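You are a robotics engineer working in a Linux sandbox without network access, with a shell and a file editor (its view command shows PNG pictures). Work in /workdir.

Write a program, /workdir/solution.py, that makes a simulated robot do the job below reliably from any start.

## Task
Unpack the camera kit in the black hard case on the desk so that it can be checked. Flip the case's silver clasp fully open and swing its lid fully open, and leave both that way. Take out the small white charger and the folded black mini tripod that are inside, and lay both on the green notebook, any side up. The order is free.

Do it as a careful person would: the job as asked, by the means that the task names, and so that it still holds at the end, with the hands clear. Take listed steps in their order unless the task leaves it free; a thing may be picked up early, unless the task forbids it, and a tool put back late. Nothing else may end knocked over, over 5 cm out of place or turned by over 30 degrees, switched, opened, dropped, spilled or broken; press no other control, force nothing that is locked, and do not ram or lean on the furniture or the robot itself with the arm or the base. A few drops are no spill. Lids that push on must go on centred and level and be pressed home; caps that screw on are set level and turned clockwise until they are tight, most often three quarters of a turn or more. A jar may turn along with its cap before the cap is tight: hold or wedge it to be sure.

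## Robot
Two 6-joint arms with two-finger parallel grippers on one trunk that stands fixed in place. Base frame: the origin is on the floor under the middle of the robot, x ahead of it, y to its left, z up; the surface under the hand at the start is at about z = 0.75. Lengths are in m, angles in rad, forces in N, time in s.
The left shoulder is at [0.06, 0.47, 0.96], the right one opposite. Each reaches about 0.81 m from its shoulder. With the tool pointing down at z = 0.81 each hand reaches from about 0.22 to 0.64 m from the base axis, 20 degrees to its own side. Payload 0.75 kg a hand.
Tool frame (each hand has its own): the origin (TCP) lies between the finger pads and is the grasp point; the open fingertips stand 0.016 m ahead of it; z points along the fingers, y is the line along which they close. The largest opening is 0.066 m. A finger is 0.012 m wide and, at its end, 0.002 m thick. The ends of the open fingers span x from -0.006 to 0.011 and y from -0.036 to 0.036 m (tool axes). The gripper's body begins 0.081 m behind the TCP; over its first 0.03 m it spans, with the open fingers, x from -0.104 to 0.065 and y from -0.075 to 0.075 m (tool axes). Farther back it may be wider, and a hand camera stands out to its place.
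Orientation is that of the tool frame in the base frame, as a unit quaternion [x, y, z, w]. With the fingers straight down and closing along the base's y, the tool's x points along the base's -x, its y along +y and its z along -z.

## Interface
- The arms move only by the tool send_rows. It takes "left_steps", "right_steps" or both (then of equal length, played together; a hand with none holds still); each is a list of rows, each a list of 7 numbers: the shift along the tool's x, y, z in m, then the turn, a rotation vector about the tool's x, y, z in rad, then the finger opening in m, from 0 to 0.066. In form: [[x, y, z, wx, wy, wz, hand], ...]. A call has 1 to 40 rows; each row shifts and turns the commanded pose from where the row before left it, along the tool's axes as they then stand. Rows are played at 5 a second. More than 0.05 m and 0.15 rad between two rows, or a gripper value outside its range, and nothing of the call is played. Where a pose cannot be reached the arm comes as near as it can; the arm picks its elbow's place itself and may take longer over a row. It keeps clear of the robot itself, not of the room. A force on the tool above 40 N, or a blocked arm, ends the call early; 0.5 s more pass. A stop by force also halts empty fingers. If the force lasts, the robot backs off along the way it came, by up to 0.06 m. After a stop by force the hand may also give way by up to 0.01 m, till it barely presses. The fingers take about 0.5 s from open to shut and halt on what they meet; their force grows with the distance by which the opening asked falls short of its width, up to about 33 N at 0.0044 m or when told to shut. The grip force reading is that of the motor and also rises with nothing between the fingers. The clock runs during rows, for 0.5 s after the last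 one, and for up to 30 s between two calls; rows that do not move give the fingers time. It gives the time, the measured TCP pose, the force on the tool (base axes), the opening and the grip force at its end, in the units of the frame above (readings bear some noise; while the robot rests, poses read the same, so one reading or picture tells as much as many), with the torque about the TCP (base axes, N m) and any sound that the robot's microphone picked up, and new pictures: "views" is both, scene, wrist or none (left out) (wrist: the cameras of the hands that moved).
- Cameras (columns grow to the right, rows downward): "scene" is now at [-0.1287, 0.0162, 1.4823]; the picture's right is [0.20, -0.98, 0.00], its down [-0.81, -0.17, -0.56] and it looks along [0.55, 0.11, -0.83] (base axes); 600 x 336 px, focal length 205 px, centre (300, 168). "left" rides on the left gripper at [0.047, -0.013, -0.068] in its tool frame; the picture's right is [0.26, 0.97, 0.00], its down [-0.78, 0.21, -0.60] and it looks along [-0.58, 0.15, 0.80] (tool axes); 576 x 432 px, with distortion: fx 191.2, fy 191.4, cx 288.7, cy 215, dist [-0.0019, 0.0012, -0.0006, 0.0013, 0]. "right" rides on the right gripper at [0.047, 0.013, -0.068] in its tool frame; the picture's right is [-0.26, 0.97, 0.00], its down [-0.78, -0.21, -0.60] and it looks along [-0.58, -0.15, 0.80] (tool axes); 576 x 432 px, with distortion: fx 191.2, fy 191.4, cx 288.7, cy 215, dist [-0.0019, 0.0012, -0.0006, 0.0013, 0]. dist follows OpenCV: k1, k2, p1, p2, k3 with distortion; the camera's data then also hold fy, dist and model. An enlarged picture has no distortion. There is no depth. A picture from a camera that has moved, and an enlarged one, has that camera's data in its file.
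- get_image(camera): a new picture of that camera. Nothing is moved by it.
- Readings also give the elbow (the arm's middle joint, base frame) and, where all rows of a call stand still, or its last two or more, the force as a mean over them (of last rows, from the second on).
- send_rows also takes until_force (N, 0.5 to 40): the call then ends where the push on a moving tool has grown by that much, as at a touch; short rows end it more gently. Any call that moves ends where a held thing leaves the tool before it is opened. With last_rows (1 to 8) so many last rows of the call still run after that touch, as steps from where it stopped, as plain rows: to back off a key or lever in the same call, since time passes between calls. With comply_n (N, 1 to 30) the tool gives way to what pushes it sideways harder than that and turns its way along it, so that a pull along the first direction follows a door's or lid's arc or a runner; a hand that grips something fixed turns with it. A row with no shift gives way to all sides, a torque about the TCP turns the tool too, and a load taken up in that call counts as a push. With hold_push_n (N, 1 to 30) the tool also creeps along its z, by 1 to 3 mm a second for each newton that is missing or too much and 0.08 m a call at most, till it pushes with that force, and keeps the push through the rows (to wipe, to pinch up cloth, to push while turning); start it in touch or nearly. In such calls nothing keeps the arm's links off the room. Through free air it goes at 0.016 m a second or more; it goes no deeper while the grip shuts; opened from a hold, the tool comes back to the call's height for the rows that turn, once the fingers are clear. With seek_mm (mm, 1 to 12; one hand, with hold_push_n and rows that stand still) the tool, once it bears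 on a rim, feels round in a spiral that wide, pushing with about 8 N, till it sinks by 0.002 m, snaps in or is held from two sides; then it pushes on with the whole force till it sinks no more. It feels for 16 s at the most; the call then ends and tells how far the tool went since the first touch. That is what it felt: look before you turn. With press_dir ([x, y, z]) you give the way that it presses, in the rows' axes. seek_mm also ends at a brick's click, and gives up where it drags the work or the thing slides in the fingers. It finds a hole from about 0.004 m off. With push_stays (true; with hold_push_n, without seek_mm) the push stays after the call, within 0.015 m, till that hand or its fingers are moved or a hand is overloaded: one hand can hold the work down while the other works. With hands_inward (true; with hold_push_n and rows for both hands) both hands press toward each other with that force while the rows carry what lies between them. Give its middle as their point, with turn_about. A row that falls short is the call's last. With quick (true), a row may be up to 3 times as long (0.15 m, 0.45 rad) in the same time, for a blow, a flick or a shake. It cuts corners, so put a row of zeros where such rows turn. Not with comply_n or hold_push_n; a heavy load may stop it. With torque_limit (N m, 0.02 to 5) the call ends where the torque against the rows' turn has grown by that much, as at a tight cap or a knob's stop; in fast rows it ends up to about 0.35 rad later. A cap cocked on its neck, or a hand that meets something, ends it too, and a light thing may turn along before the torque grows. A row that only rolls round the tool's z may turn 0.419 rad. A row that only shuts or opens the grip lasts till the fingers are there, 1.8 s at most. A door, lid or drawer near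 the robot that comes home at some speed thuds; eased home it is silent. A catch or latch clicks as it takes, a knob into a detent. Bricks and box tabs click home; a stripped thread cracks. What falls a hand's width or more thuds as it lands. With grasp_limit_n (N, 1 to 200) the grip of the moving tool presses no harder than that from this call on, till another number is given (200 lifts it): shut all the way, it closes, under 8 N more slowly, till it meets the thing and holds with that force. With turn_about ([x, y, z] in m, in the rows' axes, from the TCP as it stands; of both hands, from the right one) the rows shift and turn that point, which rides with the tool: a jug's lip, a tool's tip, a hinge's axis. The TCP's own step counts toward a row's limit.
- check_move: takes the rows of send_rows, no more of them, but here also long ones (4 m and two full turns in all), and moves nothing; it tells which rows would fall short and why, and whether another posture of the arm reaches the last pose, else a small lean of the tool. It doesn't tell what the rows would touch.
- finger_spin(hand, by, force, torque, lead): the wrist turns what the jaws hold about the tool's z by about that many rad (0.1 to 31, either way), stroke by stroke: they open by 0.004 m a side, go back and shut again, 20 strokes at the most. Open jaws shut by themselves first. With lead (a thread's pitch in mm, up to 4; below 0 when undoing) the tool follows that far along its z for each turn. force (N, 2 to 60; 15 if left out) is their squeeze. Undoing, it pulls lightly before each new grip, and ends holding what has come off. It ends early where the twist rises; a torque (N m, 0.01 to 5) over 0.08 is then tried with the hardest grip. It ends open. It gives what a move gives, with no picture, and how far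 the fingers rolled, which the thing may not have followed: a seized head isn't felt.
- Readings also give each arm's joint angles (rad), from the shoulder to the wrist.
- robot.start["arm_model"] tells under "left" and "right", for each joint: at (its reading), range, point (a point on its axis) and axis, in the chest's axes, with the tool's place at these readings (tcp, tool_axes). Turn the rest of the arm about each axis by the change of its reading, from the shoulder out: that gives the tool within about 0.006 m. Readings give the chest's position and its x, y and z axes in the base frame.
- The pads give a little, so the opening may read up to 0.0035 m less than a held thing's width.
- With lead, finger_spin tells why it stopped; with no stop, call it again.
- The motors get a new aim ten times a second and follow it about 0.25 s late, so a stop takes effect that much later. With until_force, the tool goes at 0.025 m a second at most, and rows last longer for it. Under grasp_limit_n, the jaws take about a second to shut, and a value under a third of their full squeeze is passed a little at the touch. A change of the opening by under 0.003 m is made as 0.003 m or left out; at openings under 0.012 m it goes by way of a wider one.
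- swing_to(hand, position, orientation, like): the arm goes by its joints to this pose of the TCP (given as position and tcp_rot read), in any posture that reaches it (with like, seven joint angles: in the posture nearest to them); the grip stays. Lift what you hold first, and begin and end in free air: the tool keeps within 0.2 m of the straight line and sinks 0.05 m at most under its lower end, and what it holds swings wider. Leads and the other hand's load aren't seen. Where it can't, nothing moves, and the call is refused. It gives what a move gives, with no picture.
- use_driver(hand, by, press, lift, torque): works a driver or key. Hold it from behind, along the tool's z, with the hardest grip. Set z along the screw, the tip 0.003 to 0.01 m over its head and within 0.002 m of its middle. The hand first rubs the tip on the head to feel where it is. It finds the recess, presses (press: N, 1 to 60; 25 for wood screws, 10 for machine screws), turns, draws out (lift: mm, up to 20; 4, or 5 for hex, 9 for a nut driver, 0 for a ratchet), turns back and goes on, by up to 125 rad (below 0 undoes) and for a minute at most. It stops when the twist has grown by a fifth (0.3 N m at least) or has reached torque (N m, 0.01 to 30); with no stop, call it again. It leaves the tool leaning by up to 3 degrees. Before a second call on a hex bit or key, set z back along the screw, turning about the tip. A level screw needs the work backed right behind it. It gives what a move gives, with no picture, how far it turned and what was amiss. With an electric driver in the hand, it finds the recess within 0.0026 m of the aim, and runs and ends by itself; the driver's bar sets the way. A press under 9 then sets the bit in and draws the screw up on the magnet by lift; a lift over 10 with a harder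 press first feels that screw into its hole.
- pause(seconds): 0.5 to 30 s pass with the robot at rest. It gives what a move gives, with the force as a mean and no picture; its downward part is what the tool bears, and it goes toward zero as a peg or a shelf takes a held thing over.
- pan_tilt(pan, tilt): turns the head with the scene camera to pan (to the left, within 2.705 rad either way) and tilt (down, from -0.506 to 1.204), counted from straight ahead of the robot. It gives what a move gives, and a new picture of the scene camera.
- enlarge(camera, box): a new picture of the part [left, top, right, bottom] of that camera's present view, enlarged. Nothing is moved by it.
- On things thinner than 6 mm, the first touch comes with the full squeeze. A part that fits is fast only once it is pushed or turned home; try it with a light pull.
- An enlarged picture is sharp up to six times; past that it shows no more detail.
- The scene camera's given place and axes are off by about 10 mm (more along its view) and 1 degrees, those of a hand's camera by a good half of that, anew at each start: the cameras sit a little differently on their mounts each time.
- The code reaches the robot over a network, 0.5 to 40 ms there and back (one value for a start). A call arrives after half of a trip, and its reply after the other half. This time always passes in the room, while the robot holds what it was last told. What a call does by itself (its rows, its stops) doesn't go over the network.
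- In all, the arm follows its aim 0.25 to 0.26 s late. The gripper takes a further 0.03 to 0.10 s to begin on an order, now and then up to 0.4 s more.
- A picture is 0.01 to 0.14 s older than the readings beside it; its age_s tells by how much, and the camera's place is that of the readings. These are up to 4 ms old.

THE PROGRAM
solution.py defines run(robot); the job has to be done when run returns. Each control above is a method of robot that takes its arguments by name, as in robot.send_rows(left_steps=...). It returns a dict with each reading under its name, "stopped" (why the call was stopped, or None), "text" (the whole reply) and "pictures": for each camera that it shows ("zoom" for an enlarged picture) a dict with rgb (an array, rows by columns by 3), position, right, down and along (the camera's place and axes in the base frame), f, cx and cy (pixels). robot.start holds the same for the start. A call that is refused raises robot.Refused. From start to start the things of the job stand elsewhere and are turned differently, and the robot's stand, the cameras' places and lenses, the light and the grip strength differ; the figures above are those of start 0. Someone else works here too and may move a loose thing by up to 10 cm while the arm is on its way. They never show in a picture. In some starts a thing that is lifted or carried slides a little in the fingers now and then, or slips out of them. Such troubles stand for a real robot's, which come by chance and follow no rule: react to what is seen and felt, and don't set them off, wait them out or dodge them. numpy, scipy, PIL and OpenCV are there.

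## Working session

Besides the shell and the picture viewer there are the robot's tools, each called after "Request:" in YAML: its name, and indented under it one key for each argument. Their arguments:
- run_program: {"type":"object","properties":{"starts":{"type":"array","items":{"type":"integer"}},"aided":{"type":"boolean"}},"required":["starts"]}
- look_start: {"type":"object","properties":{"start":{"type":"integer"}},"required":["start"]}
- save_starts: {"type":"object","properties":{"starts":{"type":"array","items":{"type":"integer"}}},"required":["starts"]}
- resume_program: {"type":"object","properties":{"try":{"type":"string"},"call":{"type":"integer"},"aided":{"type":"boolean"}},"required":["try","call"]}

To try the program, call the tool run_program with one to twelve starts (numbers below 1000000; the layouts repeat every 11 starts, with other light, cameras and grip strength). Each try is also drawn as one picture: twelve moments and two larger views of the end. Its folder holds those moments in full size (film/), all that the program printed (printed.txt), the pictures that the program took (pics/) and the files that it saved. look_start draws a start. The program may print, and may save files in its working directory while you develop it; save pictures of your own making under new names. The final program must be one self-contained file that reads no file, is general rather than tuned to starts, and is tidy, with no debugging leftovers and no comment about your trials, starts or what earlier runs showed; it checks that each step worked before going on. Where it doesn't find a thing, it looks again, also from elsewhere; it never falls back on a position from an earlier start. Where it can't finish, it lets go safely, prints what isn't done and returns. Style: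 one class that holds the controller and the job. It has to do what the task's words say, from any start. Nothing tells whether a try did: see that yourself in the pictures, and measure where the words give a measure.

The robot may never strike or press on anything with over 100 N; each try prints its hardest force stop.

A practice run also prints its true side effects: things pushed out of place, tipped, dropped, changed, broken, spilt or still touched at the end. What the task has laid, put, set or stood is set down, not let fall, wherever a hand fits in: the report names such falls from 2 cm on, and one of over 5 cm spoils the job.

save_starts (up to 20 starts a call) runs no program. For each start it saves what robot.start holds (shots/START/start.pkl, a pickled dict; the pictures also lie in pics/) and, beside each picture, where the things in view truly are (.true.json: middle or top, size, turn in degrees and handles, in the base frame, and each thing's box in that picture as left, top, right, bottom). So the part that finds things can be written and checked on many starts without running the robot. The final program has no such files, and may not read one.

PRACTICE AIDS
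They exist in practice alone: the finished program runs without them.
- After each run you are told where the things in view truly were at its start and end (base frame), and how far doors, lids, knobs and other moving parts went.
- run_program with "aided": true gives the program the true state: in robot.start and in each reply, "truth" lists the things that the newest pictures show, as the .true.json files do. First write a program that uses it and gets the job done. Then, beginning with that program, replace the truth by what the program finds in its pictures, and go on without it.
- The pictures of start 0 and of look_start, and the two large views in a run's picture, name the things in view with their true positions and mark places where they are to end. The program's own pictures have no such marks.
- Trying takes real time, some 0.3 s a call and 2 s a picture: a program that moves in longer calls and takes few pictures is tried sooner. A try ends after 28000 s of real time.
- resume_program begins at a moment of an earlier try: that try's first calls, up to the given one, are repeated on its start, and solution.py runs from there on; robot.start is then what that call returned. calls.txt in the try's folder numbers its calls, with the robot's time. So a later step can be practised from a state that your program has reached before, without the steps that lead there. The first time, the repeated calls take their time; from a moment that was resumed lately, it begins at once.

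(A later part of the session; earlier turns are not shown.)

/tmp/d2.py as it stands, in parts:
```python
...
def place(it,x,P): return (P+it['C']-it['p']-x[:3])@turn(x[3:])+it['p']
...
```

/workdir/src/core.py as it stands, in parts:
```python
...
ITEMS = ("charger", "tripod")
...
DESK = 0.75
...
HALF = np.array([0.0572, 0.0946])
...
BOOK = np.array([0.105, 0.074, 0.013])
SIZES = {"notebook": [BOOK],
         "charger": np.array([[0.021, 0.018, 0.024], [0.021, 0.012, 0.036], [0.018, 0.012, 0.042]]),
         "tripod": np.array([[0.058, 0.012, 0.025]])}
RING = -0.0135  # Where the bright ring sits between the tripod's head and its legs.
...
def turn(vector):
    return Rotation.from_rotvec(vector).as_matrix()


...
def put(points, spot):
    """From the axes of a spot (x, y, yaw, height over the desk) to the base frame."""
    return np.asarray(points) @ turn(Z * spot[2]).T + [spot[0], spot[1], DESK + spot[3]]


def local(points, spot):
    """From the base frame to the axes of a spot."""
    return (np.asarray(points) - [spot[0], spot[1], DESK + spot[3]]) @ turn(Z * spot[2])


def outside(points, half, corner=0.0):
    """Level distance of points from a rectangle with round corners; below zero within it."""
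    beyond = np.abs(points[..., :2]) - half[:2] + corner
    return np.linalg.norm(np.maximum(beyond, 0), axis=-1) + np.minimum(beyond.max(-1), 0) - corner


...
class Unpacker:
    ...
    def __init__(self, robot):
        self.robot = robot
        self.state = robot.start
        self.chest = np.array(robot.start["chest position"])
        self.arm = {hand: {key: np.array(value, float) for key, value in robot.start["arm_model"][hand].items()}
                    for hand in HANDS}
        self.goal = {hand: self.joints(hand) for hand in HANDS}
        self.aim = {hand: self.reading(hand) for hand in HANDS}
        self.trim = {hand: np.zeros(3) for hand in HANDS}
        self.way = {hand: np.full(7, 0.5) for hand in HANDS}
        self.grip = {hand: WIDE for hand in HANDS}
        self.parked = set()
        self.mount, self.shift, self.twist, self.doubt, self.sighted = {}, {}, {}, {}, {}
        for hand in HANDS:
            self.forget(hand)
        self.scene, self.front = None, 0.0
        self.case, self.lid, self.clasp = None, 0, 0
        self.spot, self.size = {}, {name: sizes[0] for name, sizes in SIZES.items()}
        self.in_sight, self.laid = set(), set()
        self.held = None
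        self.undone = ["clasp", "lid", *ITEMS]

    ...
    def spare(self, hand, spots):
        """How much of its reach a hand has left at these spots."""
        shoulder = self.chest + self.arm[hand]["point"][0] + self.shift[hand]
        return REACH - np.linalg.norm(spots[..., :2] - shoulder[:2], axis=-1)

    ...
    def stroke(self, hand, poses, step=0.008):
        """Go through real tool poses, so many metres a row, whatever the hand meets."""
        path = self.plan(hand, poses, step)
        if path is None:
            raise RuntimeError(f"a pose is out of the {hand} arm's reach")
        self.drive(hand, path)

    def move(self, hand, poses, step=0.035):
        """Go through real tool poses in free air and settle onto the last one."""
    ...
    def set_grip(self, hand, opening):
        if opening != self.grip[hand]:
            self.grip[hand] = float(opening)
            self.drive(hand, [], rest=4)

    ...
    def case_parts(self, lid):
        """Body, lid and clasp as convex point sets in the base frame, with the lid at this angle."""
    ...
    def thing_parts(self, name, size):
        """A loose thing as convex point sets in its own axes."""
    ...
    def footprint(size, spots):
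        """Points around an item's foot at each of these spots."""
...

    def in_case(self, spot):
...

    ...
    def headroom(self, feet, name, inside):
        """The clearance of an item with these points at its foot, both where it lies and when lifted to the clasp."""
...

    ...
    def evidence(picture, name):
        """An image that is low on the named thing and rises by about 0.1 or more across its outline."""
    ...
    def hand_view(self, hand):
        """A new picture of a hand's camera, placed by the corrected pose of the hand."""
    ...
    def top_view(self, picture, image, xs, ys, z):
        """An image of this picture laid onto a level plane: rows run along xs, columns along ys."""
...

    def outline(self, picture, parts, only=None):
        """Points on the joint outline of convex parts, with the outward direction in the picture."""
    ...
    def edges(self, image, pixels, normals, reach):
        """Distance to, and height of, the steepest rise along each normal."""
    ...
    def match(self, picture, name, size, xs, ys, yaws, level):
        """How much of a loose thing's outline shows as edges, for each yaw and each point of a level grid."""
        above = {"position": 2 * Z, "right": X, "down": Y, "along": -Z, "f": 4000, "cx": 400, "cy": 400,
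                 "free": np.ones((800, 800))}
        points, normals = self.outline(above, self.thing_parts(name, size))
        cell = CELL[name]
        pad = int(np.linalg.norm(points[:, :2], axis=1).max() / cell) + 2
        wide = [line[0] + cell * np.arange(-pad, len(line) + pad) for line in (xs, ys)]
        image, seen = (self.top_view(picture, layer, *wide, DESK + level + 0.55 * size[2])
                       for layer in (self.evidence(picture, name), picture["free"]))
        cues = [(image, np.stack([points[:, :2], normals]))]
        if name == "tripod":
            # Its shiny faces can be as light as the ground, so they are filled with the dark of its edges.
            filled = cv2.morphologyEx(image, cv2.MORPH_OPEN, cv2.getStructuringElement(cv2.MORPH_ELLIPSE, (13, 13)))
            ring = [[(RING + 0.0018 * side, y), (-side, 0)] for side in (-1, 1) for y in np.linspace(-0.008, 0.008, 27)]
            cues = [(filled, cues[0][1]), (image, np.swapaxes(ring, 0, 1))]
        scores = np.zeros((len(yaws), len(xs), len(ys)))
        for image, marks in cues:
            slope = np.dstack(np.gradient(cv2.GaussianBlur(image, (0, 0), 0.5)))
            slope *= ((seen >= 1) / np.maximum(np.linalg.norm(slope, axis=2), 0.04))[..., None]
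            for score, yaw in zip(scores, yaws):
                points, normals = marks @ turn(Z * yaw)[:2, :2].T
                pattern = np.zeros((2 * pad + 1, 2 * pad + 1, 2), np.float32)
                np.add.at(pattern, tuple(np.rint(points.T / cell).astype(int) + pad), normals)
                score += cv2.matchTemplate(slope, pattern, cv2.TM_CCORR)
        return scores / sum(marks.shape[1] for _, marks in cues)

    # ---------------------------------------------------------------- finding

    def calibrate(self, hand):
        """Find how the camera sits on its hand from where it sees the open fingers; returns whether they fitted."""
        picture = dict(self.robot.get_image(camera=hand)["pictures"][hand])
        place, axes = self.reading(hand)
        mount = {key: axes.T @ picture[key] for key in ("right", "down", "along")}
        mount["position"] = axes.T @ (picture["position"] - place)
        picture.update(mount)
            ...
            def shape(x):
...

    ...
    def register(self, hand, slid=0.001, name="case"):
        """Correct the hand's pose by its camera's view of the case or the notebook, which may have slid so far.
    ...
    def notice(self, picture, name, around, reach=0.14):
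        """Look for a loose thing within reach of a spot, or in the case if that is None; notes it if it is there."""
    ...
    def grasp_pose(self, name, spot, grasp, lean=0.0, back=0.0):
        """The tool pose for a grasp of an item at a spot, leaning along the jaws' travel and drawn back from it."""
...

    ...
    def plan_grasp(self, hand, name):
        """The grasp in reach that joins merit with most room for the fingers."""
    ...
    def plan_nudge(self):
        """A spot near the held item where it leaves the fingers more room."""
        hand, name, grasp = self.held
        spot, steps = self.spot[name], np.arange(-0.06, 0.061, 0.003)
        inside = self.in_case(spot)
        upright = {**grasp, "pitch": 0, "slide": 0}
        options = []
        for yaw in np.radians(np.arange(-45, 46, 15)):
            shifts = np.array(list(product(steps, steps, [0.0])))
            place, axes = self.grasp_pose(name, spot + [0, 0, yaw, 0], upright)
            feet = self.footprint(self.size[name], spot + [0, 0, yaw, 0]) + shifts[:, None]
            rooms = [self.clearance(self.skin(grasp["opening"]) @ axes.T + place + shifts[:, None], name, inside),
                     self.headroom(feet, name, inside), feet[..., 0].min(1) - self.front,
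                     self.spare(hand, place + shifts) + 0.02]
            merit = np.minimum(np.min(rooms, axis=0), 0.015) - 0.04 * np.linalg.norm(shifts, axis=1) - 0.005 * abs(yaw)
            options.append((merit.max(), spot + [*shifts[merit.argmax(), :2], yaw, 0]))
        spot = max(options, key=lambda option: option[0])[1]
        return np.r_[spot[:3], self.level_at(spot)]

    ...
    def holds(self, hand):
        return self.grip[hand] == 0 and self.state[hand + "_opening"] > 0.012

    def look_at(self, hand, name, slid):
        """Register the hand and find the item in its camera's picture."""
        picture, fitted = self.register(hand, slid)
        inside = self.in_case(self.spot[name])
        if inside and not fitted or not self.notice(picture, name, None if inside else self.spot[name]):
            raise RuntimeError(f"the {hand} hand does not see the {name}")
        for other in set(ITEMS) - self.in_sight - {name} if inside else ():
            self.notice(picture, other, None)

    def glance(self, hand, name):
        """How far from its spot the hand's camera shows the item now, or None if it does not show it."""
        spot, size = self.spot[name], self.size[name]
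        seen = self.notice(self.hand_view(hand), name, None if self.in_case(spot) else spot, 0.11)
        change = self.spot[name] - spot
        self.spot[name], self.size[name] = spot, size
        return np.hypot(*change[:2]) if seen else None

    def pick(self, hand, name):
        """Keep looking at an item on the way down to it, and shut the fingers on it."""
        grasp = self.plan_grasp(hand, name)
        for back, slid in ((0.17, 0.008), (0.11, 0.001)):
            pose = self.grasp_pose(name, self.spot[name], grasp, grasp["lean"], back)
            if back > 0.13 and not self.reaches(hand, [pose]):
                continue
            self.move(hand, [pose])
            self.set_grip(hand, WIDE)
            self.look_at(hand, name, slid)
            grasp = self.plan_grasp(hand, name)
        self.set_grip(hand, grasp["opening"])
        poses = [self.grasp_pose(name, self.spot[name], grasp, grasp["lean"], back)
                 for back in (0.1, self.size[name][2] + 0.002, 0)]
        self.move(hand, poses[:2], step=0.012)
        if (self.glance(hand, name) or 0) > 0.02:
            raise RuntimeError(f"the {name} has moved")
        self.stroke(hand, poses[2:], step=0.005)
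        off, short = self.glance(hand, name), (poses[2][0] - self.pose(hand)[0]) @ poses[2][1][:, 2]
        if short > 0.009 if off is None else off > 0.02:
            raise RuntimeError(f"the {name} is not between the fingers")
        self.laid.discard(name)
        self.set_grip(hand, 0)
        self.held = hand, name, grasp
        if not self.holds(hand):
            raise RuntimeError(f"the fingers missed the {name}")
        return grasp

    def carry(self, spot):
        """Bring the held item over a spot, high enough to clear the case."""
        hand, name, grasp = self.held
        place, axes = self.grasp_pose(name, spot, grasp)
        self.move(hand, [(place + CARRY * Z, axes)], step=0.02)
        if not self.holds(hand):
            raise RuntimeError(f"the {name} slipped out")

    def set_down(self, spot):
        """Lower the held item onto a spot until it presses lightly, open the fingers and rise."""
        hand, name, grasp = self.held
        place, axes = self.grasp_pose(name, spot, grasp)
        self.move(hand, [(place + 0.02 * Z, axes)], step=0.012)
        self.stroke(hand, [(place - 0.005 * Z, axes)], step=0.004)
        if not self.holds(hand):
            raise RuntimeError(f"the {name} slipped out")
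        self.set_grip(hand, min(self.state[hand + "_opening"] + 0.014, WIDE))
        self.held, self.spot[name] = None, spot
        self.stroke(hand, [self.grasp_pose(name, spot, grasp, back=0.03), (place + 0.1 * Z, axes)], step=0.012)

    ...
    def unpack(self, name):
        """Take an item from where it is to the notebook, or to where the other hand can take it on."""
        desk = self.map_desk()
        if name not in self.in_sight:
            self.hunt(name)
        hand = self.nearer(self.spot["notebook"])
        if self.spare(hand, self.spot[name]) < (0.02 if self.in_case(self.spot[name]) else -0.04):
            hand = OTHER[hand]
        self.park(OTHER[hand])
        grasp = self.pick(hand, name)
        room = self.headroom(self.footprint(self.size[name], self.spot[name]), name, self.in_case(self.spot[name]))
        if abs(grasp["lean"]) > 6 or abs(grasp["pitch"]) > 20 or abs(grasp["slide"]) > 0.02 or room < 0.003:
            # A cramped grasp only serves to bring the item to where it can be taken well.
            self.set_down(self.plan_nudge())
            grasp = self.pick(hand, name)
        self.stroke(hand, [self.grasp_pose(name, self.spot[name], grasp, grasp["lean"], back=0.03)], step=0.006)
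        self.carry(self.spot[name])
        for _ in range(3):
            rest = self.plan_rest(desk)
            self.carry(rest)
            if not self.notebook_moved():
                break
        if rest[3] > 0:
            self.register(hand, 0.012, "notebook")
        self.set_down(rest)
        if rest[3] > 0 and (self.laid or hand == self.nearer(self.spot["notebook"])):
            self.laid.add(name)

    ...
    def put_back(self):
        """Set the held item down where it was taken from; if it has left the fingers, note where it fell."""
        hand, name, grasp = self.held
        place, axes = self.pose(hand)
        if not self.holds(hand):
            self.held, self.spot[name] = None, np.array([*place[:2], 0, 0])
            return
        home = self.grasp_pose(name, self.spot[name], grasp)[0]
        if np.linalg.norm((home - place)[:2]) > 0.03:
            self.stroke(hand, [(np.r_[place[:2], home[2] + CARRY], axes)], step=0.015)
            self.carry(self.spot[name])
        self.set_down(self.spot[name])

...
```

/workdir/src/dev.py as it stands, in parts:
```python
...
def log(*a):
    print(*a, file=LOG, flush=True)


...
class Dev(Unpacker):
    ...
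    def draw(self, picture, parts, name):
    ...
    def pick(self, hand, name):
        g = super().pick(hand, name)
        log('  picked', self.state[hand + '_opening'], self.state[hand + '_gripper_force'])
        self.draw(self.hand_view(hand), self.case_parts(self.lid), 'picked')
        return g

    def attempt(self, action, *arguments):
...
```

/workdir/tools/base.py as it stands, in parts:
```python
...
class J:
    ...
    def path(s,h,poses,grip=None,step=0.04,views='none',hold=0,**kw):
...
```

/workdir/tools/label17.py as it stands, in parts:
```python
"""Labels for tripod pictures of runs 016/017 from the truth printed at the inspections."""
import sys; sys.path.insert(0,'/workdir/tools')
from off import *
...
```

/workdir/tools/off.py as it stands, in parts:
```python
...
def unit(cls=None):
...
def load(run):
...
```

Request:
run_program:
  starts: [5,17,20,23,26,30]
  aided: true

```text
start 5: the program ran to its end; ended at 439 s after 297 calls; force stops 0; side effects: none; picture: runs/020_start5/film.png
truly, at the start (base frame, m): hard case clasp middle [0.41, 0.047, 0.826], turned to 0.0 degrees (shut 0.0, open 100.0); hard case lid middle [0.41, 0.149, 0.849], turned to -0.0 degrees (shut 0.0, open 115.0); notebook middle [0.345, -0.189, 0.756], turned -21.0 degrees; hard case middle [0.41, 0.146, 0.789], turned 0.0 degrees
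truly, at the end (base frame, m): hard case clasp middle [0.408, 0.041, 0.808], turned to 100.0 degrees (shut 0.0, open 100.0); hard case lid middle [0.426, 0.308, 0.909], turned to 115.0 degrees (shut 0.0, open 115.0); plug charger middle [0.389, -0.161, 0.775], turned -104.0 degrees; notebook middle [0.345, -0.189, 0.756], turned -21.0 degrees; folded mini tripod middle [0.33, -0.138, 0.775], turned 77.0 degrees; front tripod leg middle [0.327, -0.196, 0.783], turned to -0.0 degrees (shut 0.0, open 55.0); rear tripod leg middle [0.314, -0.193, 0.778], turned to -0.0 degrees (shut 0.0, open 55.0); lower tripod leg middle [0.325, -0.195, 0.769], turned to -0.0 degrees (shut 0.0, open 55.0); hard case middle [0.415, 0.149, 0.789], turned -4.0 degrees
truly, parts that move: hard case clasp turns from 0 (shut) to 100 (open) degrees: 0 at the start, 0 to 100 on the way, 100 at the end; hard case lid turns from 0 (shut) to 115 (open) degrees: -0 at the start, -0 to 115 on the way, 115 at the end; cable drawer slides from 0 (shut) to 312 (open) mm: 0 at the start, 0 to 0 on the way, 0 at the end; pencil drawer slides from 0 (shut) to 312 (open) mm: 0 at the start, 0 to 0 on the way, 0 at the end; front tripod leg turns from 0 (shut) to 55 (open) degrees: -0 at the start, -0 to -0 on the way, -0 at the end; rear tripod leg turns from 0 (shut) to 55 (open) degrees: -0 at the start, -0 to -0 on the way, -0 at the end; lower tripod leg turns from 0 (shut) to 55 (open) degrees: -0 at the start, -0 to 0.2 on the way, -0 at the end; top desk drawer slides from 0 (shut) to 343 (open) mm: 0 at the start, 0 to 0 on the way, 0 at the end
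unpack: the left hand was stopped: stopped in row 7 (left hand): the held thing left the tool; the commanded pose is now the measured one
done

start 17: the program ran to its end; ended at 1393 s after 741 calls; force stops 0; side effects: tripod was dropped, not set down; folded mini tripod was let fall 29 cm into its place; picture: runs/020_start17/film.png
truly, at the start (base frame, m): hard case clasp middle [0.36, 0.047, 0.826], turned to 0.0 degrees (shut 0.0, open 100.0); hard case lid middle [0.36, 0.149, 0.849], turned to -0.0 degrees (shut 0.0, open 115.0); notebook middle [0.305, -0.18, 0.756], turned -169.0 degrees; hard case middle [0.36, 0.146, 0.789], turned 0.0 degrees
truly, at the end (base frame, m): hard case clasp middle [0.366, 0.037, 0.808], turned to 100.0 degrees (shut 0.0, open 100.0); hard case lid middle [0.375, 0.304, 0.909], turned to 115.0 degrees (shut 0.0, open 115.0); plug charger middle [0.342, -0.232, 0.775], turned -76.0 degrees; notebook middle [0.305, -0.18, 0.756], turned -169.0 degrees; folded mini tripod middle [0.344, 0.551, 0.764], turned 84.0 degrees; lower tripod leg middle [0.333, 0.495, 0.772], turned to -0.0 degrees (shut 0.0, open 55.0); front tripod leg middle [0.326, 0.496, 0.76], turned to -0.0 degrees (shut 0.0, open 55.0); hard case middle [0.369, 0.145, 0.789], turned -2.0 degrees
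truly, parts that move: hard case clasp turns from 0 (shut) to 100 (open) degrees: 0 at the start, 0 to 100 on the way, 100 at the end; hard case lid turns from 0 (shut) to 115 (open) degrees: -0 at the start, -0 to 115 on the way, 115 at the end; cable drawer slides from 0 (shut) to 312 (open) mm: 0 at the start, 0 to 0 on the way, 0 at the end; pencil drawer slides from 0 (shut) to 312 (open) mm: 0 at the start, 0 to 0 on the way, 0 at the end; front tripod leg turns from 0 (shut) to 55 (open) degrees: -0 at the start, -0 to 1 on the way, -0 at the end; rear tripod leg turns from 0 (shut) to 55 (open) degrees: -0 at the start, -0 to 1.7 on the way, 1.7 at the end; lower tripod leg turns from 0 (shut) to 55 (open) degrees: -0 at the start, -0 to 0.1 on the way, -0 at the end
unpack: the fingers missed the tripod
unpack: the tripod is not to be seen
unpack: the tripod is not to be seen
unpack: the tripod is not to be seen
unpack: the tripod is not to be seen
unpack: the tripod is not to be seen
unpack: the tripod is not to be seen
unpack: the tripod is not to be seen
unpack: the tripod is not to be seen
unpack: the tripod is not to be seen
not done: tripod

start 20: the program ran to its end; ended at 456 s after 299 calls; force stops 0; side effects: none; picture: runs/020_start20/film.png
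truly, at the start (base frame, m): hard case clasp middle [0.36, -0.003, 0.826], turned to 0.0 degrees (shut 0.0, open 100.0); hard case lid middle [0.36, 0.099, 0.849], turned to -0.0 degrees (shut 0.0, open 115.0); notebook middle [0.3, -0.221, 0.756], turned -22.0 degrees; hard case middle [0.36, 0.096, 0.789], turned 0.0 degrees
truly, at the end (base frame, m): hard case clasp middle [0.364, -0.008, 0.808], turned to 100.0 degrees (shut 0.0, open 100.0); hard case lid middle [0.361, 0.259, 0.909], turned to 115.0 degrees (shut 0.0, open 115.0); plug charger middle [0.294, -0.17, 0.775], turned -107.0 degrees; notebook middle [0.302, -0.221, 0.756], turned -22.0 degrees; folded mini tripod middle [0.265, -0.266, 0.775], turned -150.0 degrees; rear tripod leg middle [0.316, -0.24, 0.778], turned to -0.0 degrees (shut 0.0, open 55.0); front tripod leg middle [0.31, -0.229, 0.783], turned to -0.0 degrees (shut 0.0, open 55.0); lower tripod leg middle [0.311, -0.231, 0.769], turned to -0.0 degrees (shut 0.0, open 55.0)
truly, parts that move: hard case clasp turns from 0 (shut) to 100 (open) degrees: 0 at the start, 0 to 100 on the way, 100 at the end; hard case lid turns from 0 (shut) to 115 (open) degrees: -0 at the start, -0 to 115 on the way, 115 at the end; cable drawer slides from 0 (shut) to 312 (open) mm: 0 at the start, 0 to 0 on the way, 0 at the end; pencil drawer slides from 0 (shut) to 312 (open) mm: 0 at the start, 0 to 0 on the way, 0 at the end; front tripod leg turns from 0 (shut) to 55 (open) degrees: -0 at the start, -0 to -0 on the way, -0 at the end; lower tripod leg turns from 0 (shut) to 55 (open) degrees: -0 at the start, -0 to 0.1 on the way, -0 at the end; rear tripod leg turns from 0 (shut) to 55 (open) degrees: -0 at the start, -0 to -0 on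 the way, -0 at the end; top desk drawer slides from 0 (shut) to 343 (open) mm: 0 at the start, 0 to 0 on the way, 0 at the end
done

start 23: the program ran to its end; ended at 1352 s after 708 calls; force stops 0; side effects: tripod was dropped, not set down; picture: runs/020_start23/film.png
truly, at the start (base frame, m): hard case clasp middle [0.36, 0.047, 0.826], turned to 0.0 degrees (shut 0.0, open 100.0); hard case lid middle [0.36, 0.149, 0.849], turned to -0.0 degrees (shut 0.0, open 115.0); notebook middle [0.326, -0.221, 0.756], turned 159.0 degrees; hard case middle [0.36, 0.146, 0.789], turned 0.0 degrees
truly, at the end (base frame, m): hard case clasp middle [0.367, 0.038, 0.808], turned to 100.0 degrees (shut 0.0, open 100.0); hard case lid middle [0.376, 0.305, 0.909], turned to 115.0 degrees (shut 0.0, open 115.0); plug charger middle [0.367, -0.184, 0.775], turned -106.0 degrees; notebook middle [0.326, -0.221, 0.756], turned 159.0 degrees; folded mini tripod middle [0.31, 0.484, 0.762], turned -72.0 degrees; lower tripod leg middle [0.294, 0.539, 0.77], turned to -0.0 degrees (shut 0.0, open 55.0); rear tripod leg middle [0.292, 0.538, 0.757], turned to -0.0 degrees (shut 0.0, open 55.0); hard case middle [0.371, 0.147, 0.789], turned -2.0 degrees
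truly, parts that move: hard case clasp turns from 0 (shut) to 100 (open) degrees: 0 at the start, 0 to 100 on the way, 100 at the end; hard case lid turns from 0 (shut) to 115 (open) degrees: -0 at the start, -0 to 115 on the way, 115 at the end; cable drawer slides from 0 (shut) to 312 (open) mm: 0 at the start, 0 to 0 on the way, 0 at the end; pencil drawer slides from 0 (shut) to 312 (open) mm: 0 at the start, 0 to 0 on the way, 0 at the end; front tripod leg turns from 0 (shut) to 55 (open) degrees: -0 at the start, -0 to 0.3 on the way, 0 at the end; rear tripod leg turns from 0 (shut) to 55 (open) degrees: -0 at the start, -0 to 0.7 on the way, -0 at the end; lower tripod leg turns from 0 (shut) to 55 (open) degrees: -0 at the start, -0 to -0 on the way, -0 at the end
unpack: the charger has moved
unpack: the tripod slipped out
unpack: the tripod is not to be seen
unpack: the tripod is not to be seen
unpack: the tripod is not to be seen
unpack: the tripod is not to be seen
unpack: the tripod is not to be seen
unpack: the tripod is not to be seen
unpack: the tripod is not to be seen
unpack: the tripod is not to be seen
unpack: the tripod is not to be seen
not done: tripod

start 26: the program ran to its end; ended at 394 s after 265 calls; force stops 0; side effects: none; picture: runs/020_start26/film.png
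truly, at the start (base frame, m): hard case clasp middle [0.36, 0.047, 0.826], turned to 0.0 degrees (shut 0.0, open 100.0); hard case lid middle [0.36, 0.149, 0.849], turned to -0.0 degrees (shut 0.0, open 115.0); notebook middle [0.36, -0.249, 0.756], turned -139.0 degrees; hard case middle [0.36, 0.146, 0.789], turned 0.0 degrees
truly, at the end (base frame, m): hard case clasp middle [0.365, 0.046, 0.808], turned to 100.0 degrees (shut 0.0, open 100.0); hard case lid middle [0.361, 0.313, 0.909], turned to 115.0 degrees (shut 0.0, open 115.0); plug charger middle [0.311, -0.235, 0.775], turned -47.0 degrees; notebook middle [0.36, -0.249, 0.756], turned -139.0 degrees; folded mini tripod middle [0.395, -0.303, 0.775], turned -87.0 degrees; front tripod leg middle [0.381, -0.247, 0.783], turned to 0.1 degrees (shut 0.0, open 55.0); rear tripod leg middle [0.394, -0.246, 0.778], turned to -0.0 degrees (shut 0.0, open 55.0); lower tripod leg middle [0.384, -0.247, 0.769], turned to 0.0 degrees (shut 0.0, open 55.0); hard case middle [0.363, 0.154, 0.789], turned 1.0 degrees
truly, parts that move: hard case clasp turns from 0 (shut) to 100 (open) degrees: 0 at the start, 0 to 100 on the way, 100 at the end; hard case lid turns from 0 (shut) to 115 (open) degrees: -0 at the start, -0 to 115 on the way, 115 at the end; cable drawer slides from 0 (shut) to 312 (open) mm: 0 at the start, 0 to 0 on the way, 0 at the end; pencil drawer slides from 0 (shut) to 312 (open) mm: 0 at the start, 0 to 0 on the way, 0 at the end; front tripod leg turns from 0 (shut) to 55 (open) degrees: -0 at the start, -0 to 0.2 on the way, 0.1 at the end; rear tripod leg turns from 0 (shut) to 55 (open) degrees: -0 at the start, -0 to -0 on the way, -0 at the end; lower tripod leg turns from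 0 (shut) to 55 (open) degrees: -0 at the start, -0 to 0.1 on the way, 0 at the end
done

start 30: the program ran to its end; ended at 528 s after 387 calls; force stops 0; side effects: tripod was dropped, not set down; folded mini tripod was let fall 8 cm into its place; picture: runs/020_start30/film.png
truly, at the start (base frame, m): hard case clasp middle [0.36, -0.003, 0.826], turned to 0.0 degrees (shut 0.0, open 100.0); hard case lid middle [0.36, 0.099, 0.849], turned to -0.0 degrees (shut 0.0, open 115.0); notebook middle [0.344, -0.303, 0.756], turned 131.0 degrees; hard case middle [0.36, 0.096, 0.789], turned 0.0 degrees
truly, at the end (base frame, m): hard case clasp middle [0.361, -0.009, 0.808], turned to 100.0 degrees (shut 0.0, open 100.0); hard case lid middle [0.36, 0.258, 0.909], turned to 115.0 degrees (shut 0.0, open 115.0); plug charger middle [0.373, -0.251, 0.775], turned -46.0 degrees; notebook middle [0.344, -0.303, 0.756], turned 131.0 degrees; folded mini tripod middle [0.329, 0.075, 0.766], turned -94.0 degrees; front tripod leg middle [0.323, 0.133, 0.774], turned to -0.0 degrees (shut 0.0, open 55.0); rear tripod leg middle [0.336, 0.132, 0.769], turned to -0.0 degrees (shut 0.0, open 55.0); lower tripod leg middle [0.325, 0.132, 0.76], turned to -0.0 degrees (shut 0.0, open 55.0)
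truly, parts that move: hard case clasp turns from 0 (shut) to 100 (open) degrees: 0 at the start, 0 to 100 on the way, 100 at the end; hard case lid turns from 0 (shut) to 115 (open) degrees: -0 at the start, -0 to 115 on the way, 115 at the end; cable drawer slides from 0 (shut) to 312 (open) mm: 0 at the start, 0 to 0 on the way, 0 at the end; pencil drawer slides from 0 (shut) to 312 (open) mm: 0 at the start, 0 to 0 on the way, 0 at the end; front tripod leg turns from 0 (shut) to 55 (open) degrees: -0 at the start, -0 to -0 on the way, -0 at the end; rear tripod leg turns from 0 (shut) to 55 (open) degrees: -0 at the start, -0 to -0 on the way, -0 at the end; lower tripod leg turns from 0 (shut) to 55 (open) degrees: -0 at the start, -0 to -0 on the way, -0 at the end; top desk drawer slides from 0 (shut) to 343 (open) mm: 0 at the start, 0 to 0 on the way, 0 at the end
unpack: the tripod slipped out
draw_back: the left hand was stopped: stopped in row 10 (left hand): the held thing left the tool; the commanded pose is now the measured one
unpack: the left hand does not see the tripod
unpack: the left hand does not see the tripod
unpack: the left hand does not see the tripod
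unpack: the left hand does not see the tripod
unpack: the left hand does not see the tripod
unpack: the left hand does not see the tripod
unpack: the left hand does not see the tripod
unpack: the left hand does not see the tripod
unpack: the left hand does not see the tripod
not done: tripod
```

```bash
cd /workdir && cat > tools/ctx.sh <<'E'
#!/bin/bash
# ctx.sh run k before after : the log around the k-th trouble
n=$(grep -n "TROUBLE" /workdir/runs/$1/log.txt | sed -n "${2}p" | cut -d: -f1)
sed -n "$((n-$3)),$((n+$4))p" /workdir/runs/$1/log.txt | grep -v "^left_\|^right_\|shift\|track_case\|find_notebook" | sed -e "s/('e clasp.*'charger'/('charger'/; s/'//g; s/ q \[.*//; s/ sd \[.*\]//" | cut -c1-200; echo
E
chmod +x tools/ctx.sh; tools/ctx.sh 020_start17 1 26 2; tools/ctx.sh 020_start23 2 20 2; tools/ctx.sh 020_start30 1 14 20; grep -h "picked" runs/020*/log.txt | awk '{printf "%s ", $2}'
```

```text
  v052 notice inspect charger  [ 350.3 -217.6  104.1   13. ] h24 m0.98 0.70 0.59 0.27 0.45 0.54 0.05 0.35 0.37
inspect [tripod] case [374.5 161.2  -2.2   0. ] lid 115.7 clasp 110 {charger: 0.028}
## inspect t 243.0 [(charger, None, [0.342, -0.232, 0.775], -76.0, 0), (otebook, None, [0.305, -0.18, 0.756], -169.0, 0), ( tripod, None, [0.396, 0.096, 0.766], -93.0, 20), (rd case, None, [0.364, 0.1
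   move hunt left err [ 0.1  1.2 -0. ] F [-12.3, 13.3, -1.6] open 0.0659
  v053 register x [-0.2  1.  -1.4  2.9  2.5 -4.1] share 0.80
  v054 notice hunt tripod inside [405.7 140.   84.    4. ] h25 m0.57
  grasp left {quarter: 0.0, lean: 21.0, pitch: 0.0, slide: 0.0, bite: 0.0028, gap: 0.004, opening: 0.032} clear -0.0006
   move pick left err [-0.8  1.1 -0.8] F [0.0, 0.7, -6.5] open 0.0659
  v055 register x [ 1.   2.5 -3.  35.3  2.9 14.7] share 0.84
  v056 notice look_at tripod inside [404.5 142.5  84.    4. ] h25 m0.57
  grasp left {quarter: 0.0, lean: 18.0, pitch: -8.0, slide: 0.0, bite: 0.0036, gap: 0.004, opening: 0.032} clear 0.0006
   move pick left err [ 0.3  0.5 -0. ] F [3.1, -7.0, -4.8] open 0.0659
  v057 register x [ 0.1  0.5  0.4 -1.3  4.2  3.1] share 0.75
  v058 notice look_at tripod inside [405.7 145.   84.    4. ] h25 m0.49
  grasp left {quarter: 0.0, lean: 21.0, pitch: 0.0, slide: 0.0, bite: 0.0028, gap: 0.004, opening: 0.032} clear -0.0005
   move pick left err [-0.8  0.2  1.6] F [-8.9, 10.1, 4.3] open 0.0318
  v059 notice glance tripod inside [403.2 141.2  84.    4. ] h25 m0.50
  GLANCE tripod in 4.5 m0.50
   stroke pick left err [-1.1 -0.4  6.5] F [-10.9, 10.5, 11.9] open 0.0318
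  v060 notice glance tripod inside [403.2 141.2  84.    4. ] h25 m0.47
  GLANCE tripod in 4.5 m0.47
TROUBLE unpack RuntimeError(the fingers missed the tripod) [unpack, pick, pick]
   stroke draw_back left err [1.5 0.4 0.8] F [1.4, -0.2, -9.1] open 0.0096
   stroke park left err [ 2.1 -3.3  3. ] F [-0.8, -0.6, -10.3] open 0.0096

   move pick left err [-0.3  0.1  0. ] F [0.2, -3.2, 5.2] open 0.066
  v064 register x [  4.8   0.9  -1.7  36.3 -27.8  15.2] share 0.84
  v065 notice look_at tripod inside [370.1 142.6  84.    4. ] h25 m0.56
  grasp left {quarter: 0.0, lean: 18.0, pitch: -8.0, slide: 0.0, bite: 0.0036, gap: 0.004, opening: 0.032} clear 0.0006
   move pick left err [-0.7  0.5 -0.1] F [8.0, -13.3, -1.7] open 0.066
  v066 register x [ -0.3   1.7   0.9 -10.    4.7  -2.5] share 0.73
  v067 notice look_at tripod inside [371.3 145.1  87.    4. ] h25 m0.50
  grasp left {quarter: 0.0, lean: 21.0, pitch: 0.0, slide: 0.0, bite: 0.0028, gap: 0.004, opening: 0.032} clear 0.0000
   move pick left err [-0.6 -0.4 -0.7] F [-7.5, 10.0, 1.9] open 0.032
  v068 notice glance tripod inside [370.1 143.9  87.    4. ] h25 m0.52
  GLANCE tripod in 1.8 m0.52
   stroke pick left err [-0.4 -1.1  4.7] F [-10.0, 10.5, 12.8] open 0.032
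  v069 notice glance tripod inside [371.3 142.6  87.    4. ] h25 m0.47
  GLANCE tripod in 2.5 m0.47
  picked 0.0197 33.2
  nudge [338.3 139.1  87.    4. ] rel case [ -1.  -22.3   4. ]
   move set_down left err [-0.2  1.3 -1.3] F [-10.8, 10.3, 1.6] open 0.0097
   stroke set_down left err [ 4.2 -3.4 16.7] F [-1.3, 3.0, 25.0] open 0.0097
TROUBLE unpack RuntimeError(the tripod slipped out) [unpack, set_down]
   stroke draw_back left err [ 0.4  0.2 -3.5] F [0.2, -0.7, -8.9] open 0.0097
   stroke park left err [ 3.  -2.3  1.6] F [0.2, -2.6, -6.9] open 0.0097

  v057 register x [-1.  -1.  -0.3  5.1 -2.1 -1.4] share 1.00
  v058 notice look_at tripod inside [402.7  82.7  90.    4. ] h25 m0.46
  grasp left {quarter: 2.0, lean: -18.0, pitch: 0.0, slide: 0.0, bite: 0.0036, gap: 0.004, opening: 0.032} clear 0.0005
   move pick left err [-1.   1.2 -0.5] F [-10.5, 13.1, 3.7] open 0.032
  v059 notice glance tripod inside [403.9  78.9  90.    4. ] h25 m0.38
  GLANCE tripod in 4.0 m0.38
   stroke pick left err [-1.3  1.9 -0.7] F [-11.2, 12.6, 5.1] open 0.032
  v060 notice glance tripod inside False h25 m0.34
  GLANCE tripod in None m0.34
  picked 0.0235 33.2
  nudge [372.7  85.7  90.    4. ] rel case [  0.7 -20.8   4. ]
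   move set_down left err [-0.2  0.7 -0.8] F [-13.5, 14.3, 1.8] open 0.0097
   stroke set_down left err [ 3.9 -4.4 18.2] F [-4.6, 5.2, 22.2] open 0.0097
TROUBLE unpack RuntimeError(the tripod slipped out) [unpack, set_down]
STOP time: 287.2
TROUBLE draw_back RuntimeError(the left hand was stopped: stopped in row 10 (left hand): the held thing left the tool; the commanded pose is now the measured one) [draw_back, stroke, stroke, drive, dr
   stroke park left err [ 1.5 -0.  12. ] F [-0.3, 0.0, -9.0] open 0.0
  v065 notice inspect charger  [ 383.7 -244.4  135.4   13. ] h24 m0.97 0.74 0.44 0.44 0.12 0.27 0.08 m0.63 0.43

0.0418 0.0348 0.0418 0.0349 0.0238 0.022 0.0364 0.0198 0.0432 0.0348 0.0197 0.0422 0.035 0.023 0.0222 0.0226 0.042 0.035 0.0235 0.0419 0.0419 0.035 0.0214 0.0207 0.0205 
```

```bash
cd /workdir && grep -h "move set_down" runs/01[78]*/log.txt | sed -e 's/.*open //; s/ q.*//' | awk '$1<0.03{printf "%s ",$1}'; echo; cat > /tmp/a9.py <<'E'
import sys; sys.path.insert(0,'/workdir/tools')
from off import *
from multiprocessing import Pool
S=pickle.load(open('/workdir/viz/tri.pkl','rb')); u=unit()
skip={('171',54),('171',57),('179',50),('179',53),('1710',48),('175',80)}
S=[o for o in S if o['id'] not in skip and not (o['s']<0.55 and o['id'][1] in (40,41,43,44))]
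def wall(o): return o['inside'] and o['ref'] is not None and local(put([0,0,0],o['ref']),o['case'])[0]>0.024
S=[o for i,o in enumerate(S) if o['s']<0.6 or i%4==0 or (wall(o) and i%2==0)]
above={"position":2*Z,"right":X,"down":Y,"along":-Z,"f":4000,"cx":400,"cy":400,"free":np.ones((800,800))}
size=SIZES['tripod'][0]
pts,nor=u.outline(above,u.thing_parts('tripod',size)); base=np.stack([pts[:,:2],nor])
ring=np.swapaxes([[(RING+0.0018*s,y),(-s,0)] for s in (-1,1) for y in np.linspace(-0.008,0.008,27)],0,1)
cell=0.00125; pad=int(np.linalg.norm(base[0],axis=1).max()/cell)+3
yaws=np.radians(np.arange(0,360,3)); n=base.shape[1]+ring.shape[1]
def pat(marks,yaw):
    p,nn=marks@turn(Z*yaw)[:2,:2].T
    o=np.zeros((2*pad+1,2*pad+1,2),np.float32); np.add.at(o,tuple(np.rint(p.T/cell).astype(int)+pad),nn/n); return o
PB=[pat(base,y) for y in yaws]; PR=[pat(ring,y) for y in yaws]
def grad(im,seen,floor=0.04):
    s=np.dstack(np.gradient(cv2.GaussianBlur(im,(0,0),0.5))); s*=((seen>=1)/np.maximum(np.linalg.norm(s,axis=2),floor))[...,None]; return s
def job(i):
    o=S[i]
    wide=[l[0]+cell*np.arange(-pad,len(l)+pad) for l in (o['xs'],o['ys'])]
    im,seen=(u.top_view(o['pic'],L,*wide,DESK+o['level']+0.55*size[2]) for L in (u.evidence(o['pic'],'tripod'),o['pic']['free']))
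    M=lambda g,P: np.array([cv2.matchTemplate(g,p,cv2.TM_CCORR) for p in P])
    K=lambda k: cv2.getStructuringElement(cv2.MORPH_ELLIPSE,(k,k))
    g=grad(im,seen); R=M(g,PR); raw=M(g,PB); f13=M(grad(cv2.morphologyEx(im,cv2.MORPH_OPEN,K(13)),seen),PB)
    xs,ys=o['xs'],o['ys']; out=[]
    for sc in (raw+R,f13+R,np.maximum(raw,f13)+R,(raw+f13)/2+R):
        if o['inside']:
            spots=np.stack(np.broadcast_arrays(xs[:,None],ys[None],yaws[sc.argmax(0)],0),-1)
            sc=sc*(outside(local(u.footprint(size,spots),o['case']),HALF).max(-1)<0.002)
        sc=sc*(xs>0.22)[:,None]; sp=o['ref']
        if sp is None: out.append([np.nan,sc.max(),np.nan,np.nan]); continue
        loc=local(np.stack(np.broadcast_arrays(xs[:,None],ys[None],DESK),-1),sp)
        good=((np.abs(loc[...,1])<0.007)&(np.abs(loc[...,0])<0.012))[None]&(np.cos(yaws-sp[2])>0.985)[:,None,None]
        fair=((np.abs(loc[...,1])<0.009)&(np.abs(loc[...,0])<0.03))[None]&(np.abs(np.cos(yaws-sp[2]))>0.97)[:,None,None]
        far=(np.abs(loc[...,1])>0.035)|(np.abs(loc[...,0])>0.1)
        k=np.unravel_index((sc*good).argmax(),sc.shape)
        out.append([(sc*good).max(),(sc*far).max(),(sc*~fair).max(),local([xs[k[1]],ys[k[2]],DESK],o['case'])[0]*1000 if wall(o) else np.nan])
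    return out
cv2.setNumThreads(1)
with Pool(2) as P: A=np.array(P.map(job,range(len(S))))
for j,v in enumerate(('raw','f13','max','mean')):
    r=A[:,j]; m=r[:,0]-r[:,2]; w=~np.isnan(r[:,3])
    print(v,'true',np.round(np.nanpercentile(r[:,0],[0,3,10,50]),2),'far',np.round(np.percentile(r[:,1],[50,90,97,100]),2),'margin',np.round(np.nanpercentile(m,[0,3,10,50]),2),'wall x',np.round(np.percentile(r[w,3],[5,25,50,75,95]),1),'score %.2f'%np.median(r[w,0]))
E
OMP_NUM_THREADS=1 OPENBLAS_NUM_THREADS=1 timeout 570 python /tmp/a9.py
```

```text
0.0209 0.0209 0.0256 0.0213 0.0204 0.0213 0.0217 0.0211 0.0203 0.0244 0.0213 0.0206 0.0234 0.0245 0.021 0.0206 0.0246 0.0219 0.0214 0.0255 0.021 0.0223 0.0229 0.0213 0.0211 0.0241 0.0215 0.0207 0.0199 0.0211 0.0203 0.0209 0.021 0.0215 0.0201 0.0201 0.0196 0.0211 0.0237 0.0252 0.0212 0.0212 0.0256 0.0212 0.0212 0.0212 0.0211 0.0245 0.0253 
raw true [0.39 0.41 0.54 0.65] far [0.24 0.35 0.38 0.59] margin [-0.05  0.02  0.12  0.23] wall x [29.8 30.1 30.5 30.8 31. ] score 0.69
f13 true [0.24 0.44 0.48 0.6 ] far [0.18 0.35 0.37 0.43] margin [-0.09  0.09  0.11  0.21] wall x [29.3 30.6 31.  31.4 32.6] score 0.53
max true [0.41 0.46 0.58 0.67] far [0.24 0.36 0.38 0.59] margin [-0.    0.05  0.14  0.25] wall x [29.8 30.1 30.5 30.8 31. ] score 0.69
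mean true [0.33 0.41 0.52 0.61] far [0.2  0.34 0.36 0.47] margin [-0.01  0.05  0.13  0.22] wall x [29.8 30.1 30.5 30.9 31.4] score 0.58
```

```bash
cd /workdir && for r in runs/020*; do echo $r $(grep -h "GLANCE" $r/log.txt | awk '{printf "%s%s:%s/%s ", substr($2,1,1),substr($3,1,1),$4,($2=="charger"?$6:substr($5,2))}'); done; tools/ctx.sh 020_start23 1 8 8
```

```text
runs/020_start17 ci:1.0/0.72 ci:0.9/1.00 co:0.8/0.68 co:1.7/0.47 ti:4.5/0.50 ti:4.5/0.47
runs/020_start20 ci:0.1/0.73 ci:0.4/1.00 co:4.2/0.51 co:8.1/0.53 ti:5.2/0.37 ti:None/0.31 ti:5.0/0.55 ti:None/0.37 to:2.5/0.66 to:5.6/0.60 to:3.8/0.72 to:5.0/0.57
runs/020_start23 ci:0.4/0.87 ci:4.9/0.52 co:83.4/0.31 co:2.2/0.82 co:1.5/0.86 ti:1.8/0.52 ti:2.5/0.47
runs/020_start26 ci:0.7/0.72 ci:1.0/0.99 co:1.3/0.73 co:1.7/0.45 ti:5.0/0.39 ti:None/0.35 ti:5.2/0.46 ti:None/0.34 to:4.0/0.72 to:5.0/0.58
runs/020_start30 ci:0.9/0.73 ci:1.5/0.99 co:2.9/0.72 co:2.3/0.86 ti:4.0/0.38 ti:None/0.34
runs/020_start5 ci:0.3/0.72 ci:0.5/1.00 ci:0.3/0.77 ci:0.2/0.99 co:2.0/0.75 co:1.4/0.81 ti:9.0/0.45 ti:None/0.44 ti:1.8/0.64 ti:4.0/0.39 to:1.8/0.71 to:3.5/0.63
   move pick right err [-0.6 -1.4 -0.8] F [-1.1, -2.6, 3.1] open 0.066
  v042 register x [0. 0. 0. 0. 0. 0.] share 0.00
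  v043 notice look_at charger  [264.4 -15.6  93.6   0. ] h24 m0.98 0.89 0.45 0.46 0.13 0.81 0.74 m0.68 0.48
  grasp right {quarter: 2.0, lean: 0.0, pitch: 0.0, slide: 0.0, bite: 0.008, gap: 0.015, opening: 0.066} clear 0.0180
   move pick right err [-0.2  0.8  2.3] F [-3.7, -6.5, -4.4] open 0.066
  v044 notice glance charger  [347.3 -25.6  92.7   0. ] h24 m0.51 0.31 0.31 0.13 0.22 0.42 0.62 0.35 0.35
  GLANCE charger out 83.4 m0.51 0.31
TROUBLE unpack RuntimeError(the charger has moved) [unpack, pick, pick]
   stroke draw_back right err [ 1.1  2.7 -2.6] F [-0.4, -1.4, -8.7] open 0.066
   stroke park right err [2.7 4.7 4.8] F [-1.2, 1.4, -9.1] open 0.066
  v048 notice inspect charger  [350.6 -23.9  93.6   0. ] h24 m0.98 0.99
inspect [charger, tripod] case [339.9 161.3  -1.9   0. ] lid 113.8 clasp 98 {charger: -0.114}
## inspect t 205.3 [(charger, None, [0.374, -0.041, 0.762], -86.0, 0), (otebook, None, [0.326, -0.221, 0.756], 159.0, 0), ( tripod, None, [0.397, 0.099, 0.766], -93.0, 20), (rd case, None, [0.366, 0.1
```

```bash
cd /workdir && python - <<'E'
s=open('src/core.py').read()
def rep(a,b,c=1):
    global s
    assert s.count(a)==c,(a,s.count(a))
    s=s.replace(a,b)
def between(a,b,new):
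    global s
    i=s.index(a); j=s.index(b,i); s=s[:i]+new+s[j:]
between('''        cues = [(image, np.stack''','''    # ---------------------------------------------------------------- finding''','''
        def votes(layer, marks):
            slope = np.dstack(np.gradient(cv2.GaussianBlur(layer, (0, 0), 0.5)))
            slope *= ((seen >= 1) / np.maximum(np.linalg.norm(slope, axis=2), 0.04))[..., None]
            patterns = np.zeros((len(yaws), 2 * pad + 1, 2 * pad + 1, 2), np.float32)
            for pattern, yaw in zip(patterns, yaws):
                places, directions = marks @ turn(Z * yaw)[:2, :2].T
                np.add.at(pattern, tuple(np.rint(places.T / cell).astype(int) + pad), directions)
            return np.array([cv2.matchTemplate(slope, pattern, cv2.TM_CCORR) for pattern in patterns])

        border = np.stack([points[:, :2], normals])
        if name != "tripod":
            return votes(image, border) / len(points)
        # The tripod's shiny faces can be as light as the ground, so it is also tried filled with the dark of its edges.
        filled = cv2.morphologyEx(image, cv2.MORPH_OPEN, cv2.getStructuringElement(cv2.MORPH_ELLIPSE, (13, 13)))
        ring = [[(RING + 0.0018 * side, y), (-side, 0)] for side in (-1, 1) for y in np.linspace(-0.008, 0.008, 27)]
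        scores = np.maximum(votes(image, border), votes(filled, border)) + votes(image, np.swapaxes(ring, 0, 1))
        return scores / (len(points) + len(ring))

''')
rep('''self.state[hand + "_opening"] > 0.012''','''self.state[hand + "_opening"] > 0.001''')
between('    def look_at(','    def glance(','''    def look_at(self, hand, name, slid):
        """Register the hand and look for the item with its camera; returns whether the item's spot can be trusted."""
        picture, fitted = self.register(hand, slid)
        if not self.in_case(self.spot[name]):
            return self.notice(picture, name, self.spot[name])
        for item in set(ITEMS) - self.in_sight if fitted else ():
            self.notice(picture, item, None)
        return fitted

''')
rep('''        grasp = self.plan_grasp(hand, name)
        for back, slid''','''        grasp, trusted = self.plan_grasp(hand, name), False
        for back, slid''')
rep('''            self.look_at(hand, name, slid)
            grasp = self.plan_grasp(hand, name)
''','''            trusted |= self.look_at(hand, name, slid)
            grasp = self.plan_grasp(hand, name)
        if not trusted:
            raise RuntimeError(f"the {hand} hand does not see the {name}")
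''')
rep('''        self.held = hand, name, grasp
        if not self.holds(hand):
            raise RuntimeError(f"the fingers missed the {name}")
        return grasp
''','''        if not self.holds(hand):
            self.set_grip(hand, grasp["opening"])
            raise RuntimeError(f"the fingers missed the {name}")
        self.held = hand, name, grasp

    def firm(self):
        """Whether the held item is gripped well enough to be carried, and free to be lifted."""
        hand, name, grasp = self.held
        spot, width = self.spot[name], grasp["opening"] - 2 * grasp["gap"]
        return (abs(grasp["lean"]) <= 6 and abs(grasp["pitch"]) < 20 and abs(grasp["slide"]) < 0.02
                and abs(self.state[hand + "_opening"] - width) < 0.008
                and self.headroom(self.footprint(self.size[name], spot), name, self.in_case(spot)) > 0.002)
''')
between('''        grasp = self.pick(hand, name)
        room =''','''        self.carry(self.spot[name])
        for _ in range(3):''','''        self.pick(hand, name)
        for _ in range(2):
            if not self.firm():
                self.set_down(self.plan_nudge(), hover=0.004)
                self.pick(hand, name)
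        grasp = self.held[2]
        self.stroke(hand, [self.grasp_pose(name, self.spot[name], grasp, grasp["lean"], back=0.03)], step=0.006)
''')
rep('''    def set_down(self, spot):
        """Lower the held item onto a spot until it presses lightly, open the fingers and rise."""''','''    def set_down(self, spot, hover=0.02):
        """Bring the held item over a spot, lower it until it presses lightly, open the fingers and rise."""''')
rep('''        self.move(hand, [(place + 0.02 * Z, axes)], step=0.012)
        self.stroke(hand, [(place - 0.005 * Z, axes)], step=0.004)
''','''        self.move(hand, [(place + hover * Z, axes)], step=0.004 + 0.4 * hover)
        self.stroke(hand, [(place - 0.25 * hover * Z, axes)], step=0.004)
''')
rep('''        """A spot near the held item where it leaves the fingers more room."""''','''        """A spot near the held item, to drag it to, where it leaves the fingers more room."""''')
rep('''                     self.spare(hand, place + shifts) + 0.02]
''','''                     self.spare(hand, place + shifts) + 0.02]
            if spot[3] == 0:
                rooms.append(outside(local(feet, self.spot["notebook"]), BOOK).min(1) + 0.008)
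''')
rep('''            self.held, self.spot[name] = None, np.array([*place[:2], 0, 0])
''','''            self.held, self.spot[name] = None, np.array([*place[:2], 0, 0])
''')
open('src/core.py','w').write(s)
d=open('src/dev.py').read()
d=d.replace("""        g = super().pick(hand, name)
""","""        super().pick(hand, name)
""").replace("""        self.draw(self.hand_view(hand), self.case_parts(self.lid), 'picked')
        return g
""","")
d=d.replace("""log('  picked', self.state[hand + '_opening'], self.state[hand + '_gripper_force'])""","""log('  picked', name, self.state[hand + '_opening'], self.state[hand + '_gripper_force'], 'firm', self.firm())""")
open('src/dev.py','w').write(d)
E
export OMP_NUM_THREADS=1 OPENBLAS_NUM_THREADS=1; sed -i 's/\[:24\]/[:30]/' /tmp/a3.py; python /tmp/a3.py tripod 020_start30 020_start26 020_start20 020_start5| cut -c1-420
```

```text
020_start30 28i:0.74 31i:0.76 54i:0.87 56i:0.81 58i:0.75 59i:0.50 60i:0.53 66:none 68i:0.57 70i:0.72 77i:0.73 79i:0.70 86i:0.74 88i:0.72 95i:0.72 97i:0.71 104i:0.71 106i:0.71 113i:0.71 115i:0.72 122i:0.72 124i:0.72 131i:0.72 133i:0.73 140i:0.72 142i:0.71
020_start26 28i:0.73 31i:0.73 54i:0.85 56i:0.81 58i:0.71 59i:0.61 60i:0.51 63i:0.74 65i:0.66 66i:0.53 67i:0.43 75h:0.87 77:0.89 79:0.92 80:0.82 81:0.62 90h:0.81
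020_start20 28i:0.66 31i:0.56 54i:0.86 56i:0.78 58i:0.67 59i:0.58 60i:0.39 63i:0.74 65i:0.72 66i:0.65 67i:0.38 75h:0.76 77:0.72 79:0.84 80:0.76 81:0.64 84:0.91 86:0.89 87:0.82 88:0.61 97h:0.70
020_start5 28i:0.65 31i:0.73 43i:0.76 46i:0.72 69i:0.80 71i:0.69 73i:0.82 74i:0.45 75i:0.51 78i:0.81 80i:0.77 81i:0.74 82i:0.49 90h:0.67 92:0.82 94:0.88 95:0.81 96:0.77 107h:0.82
```

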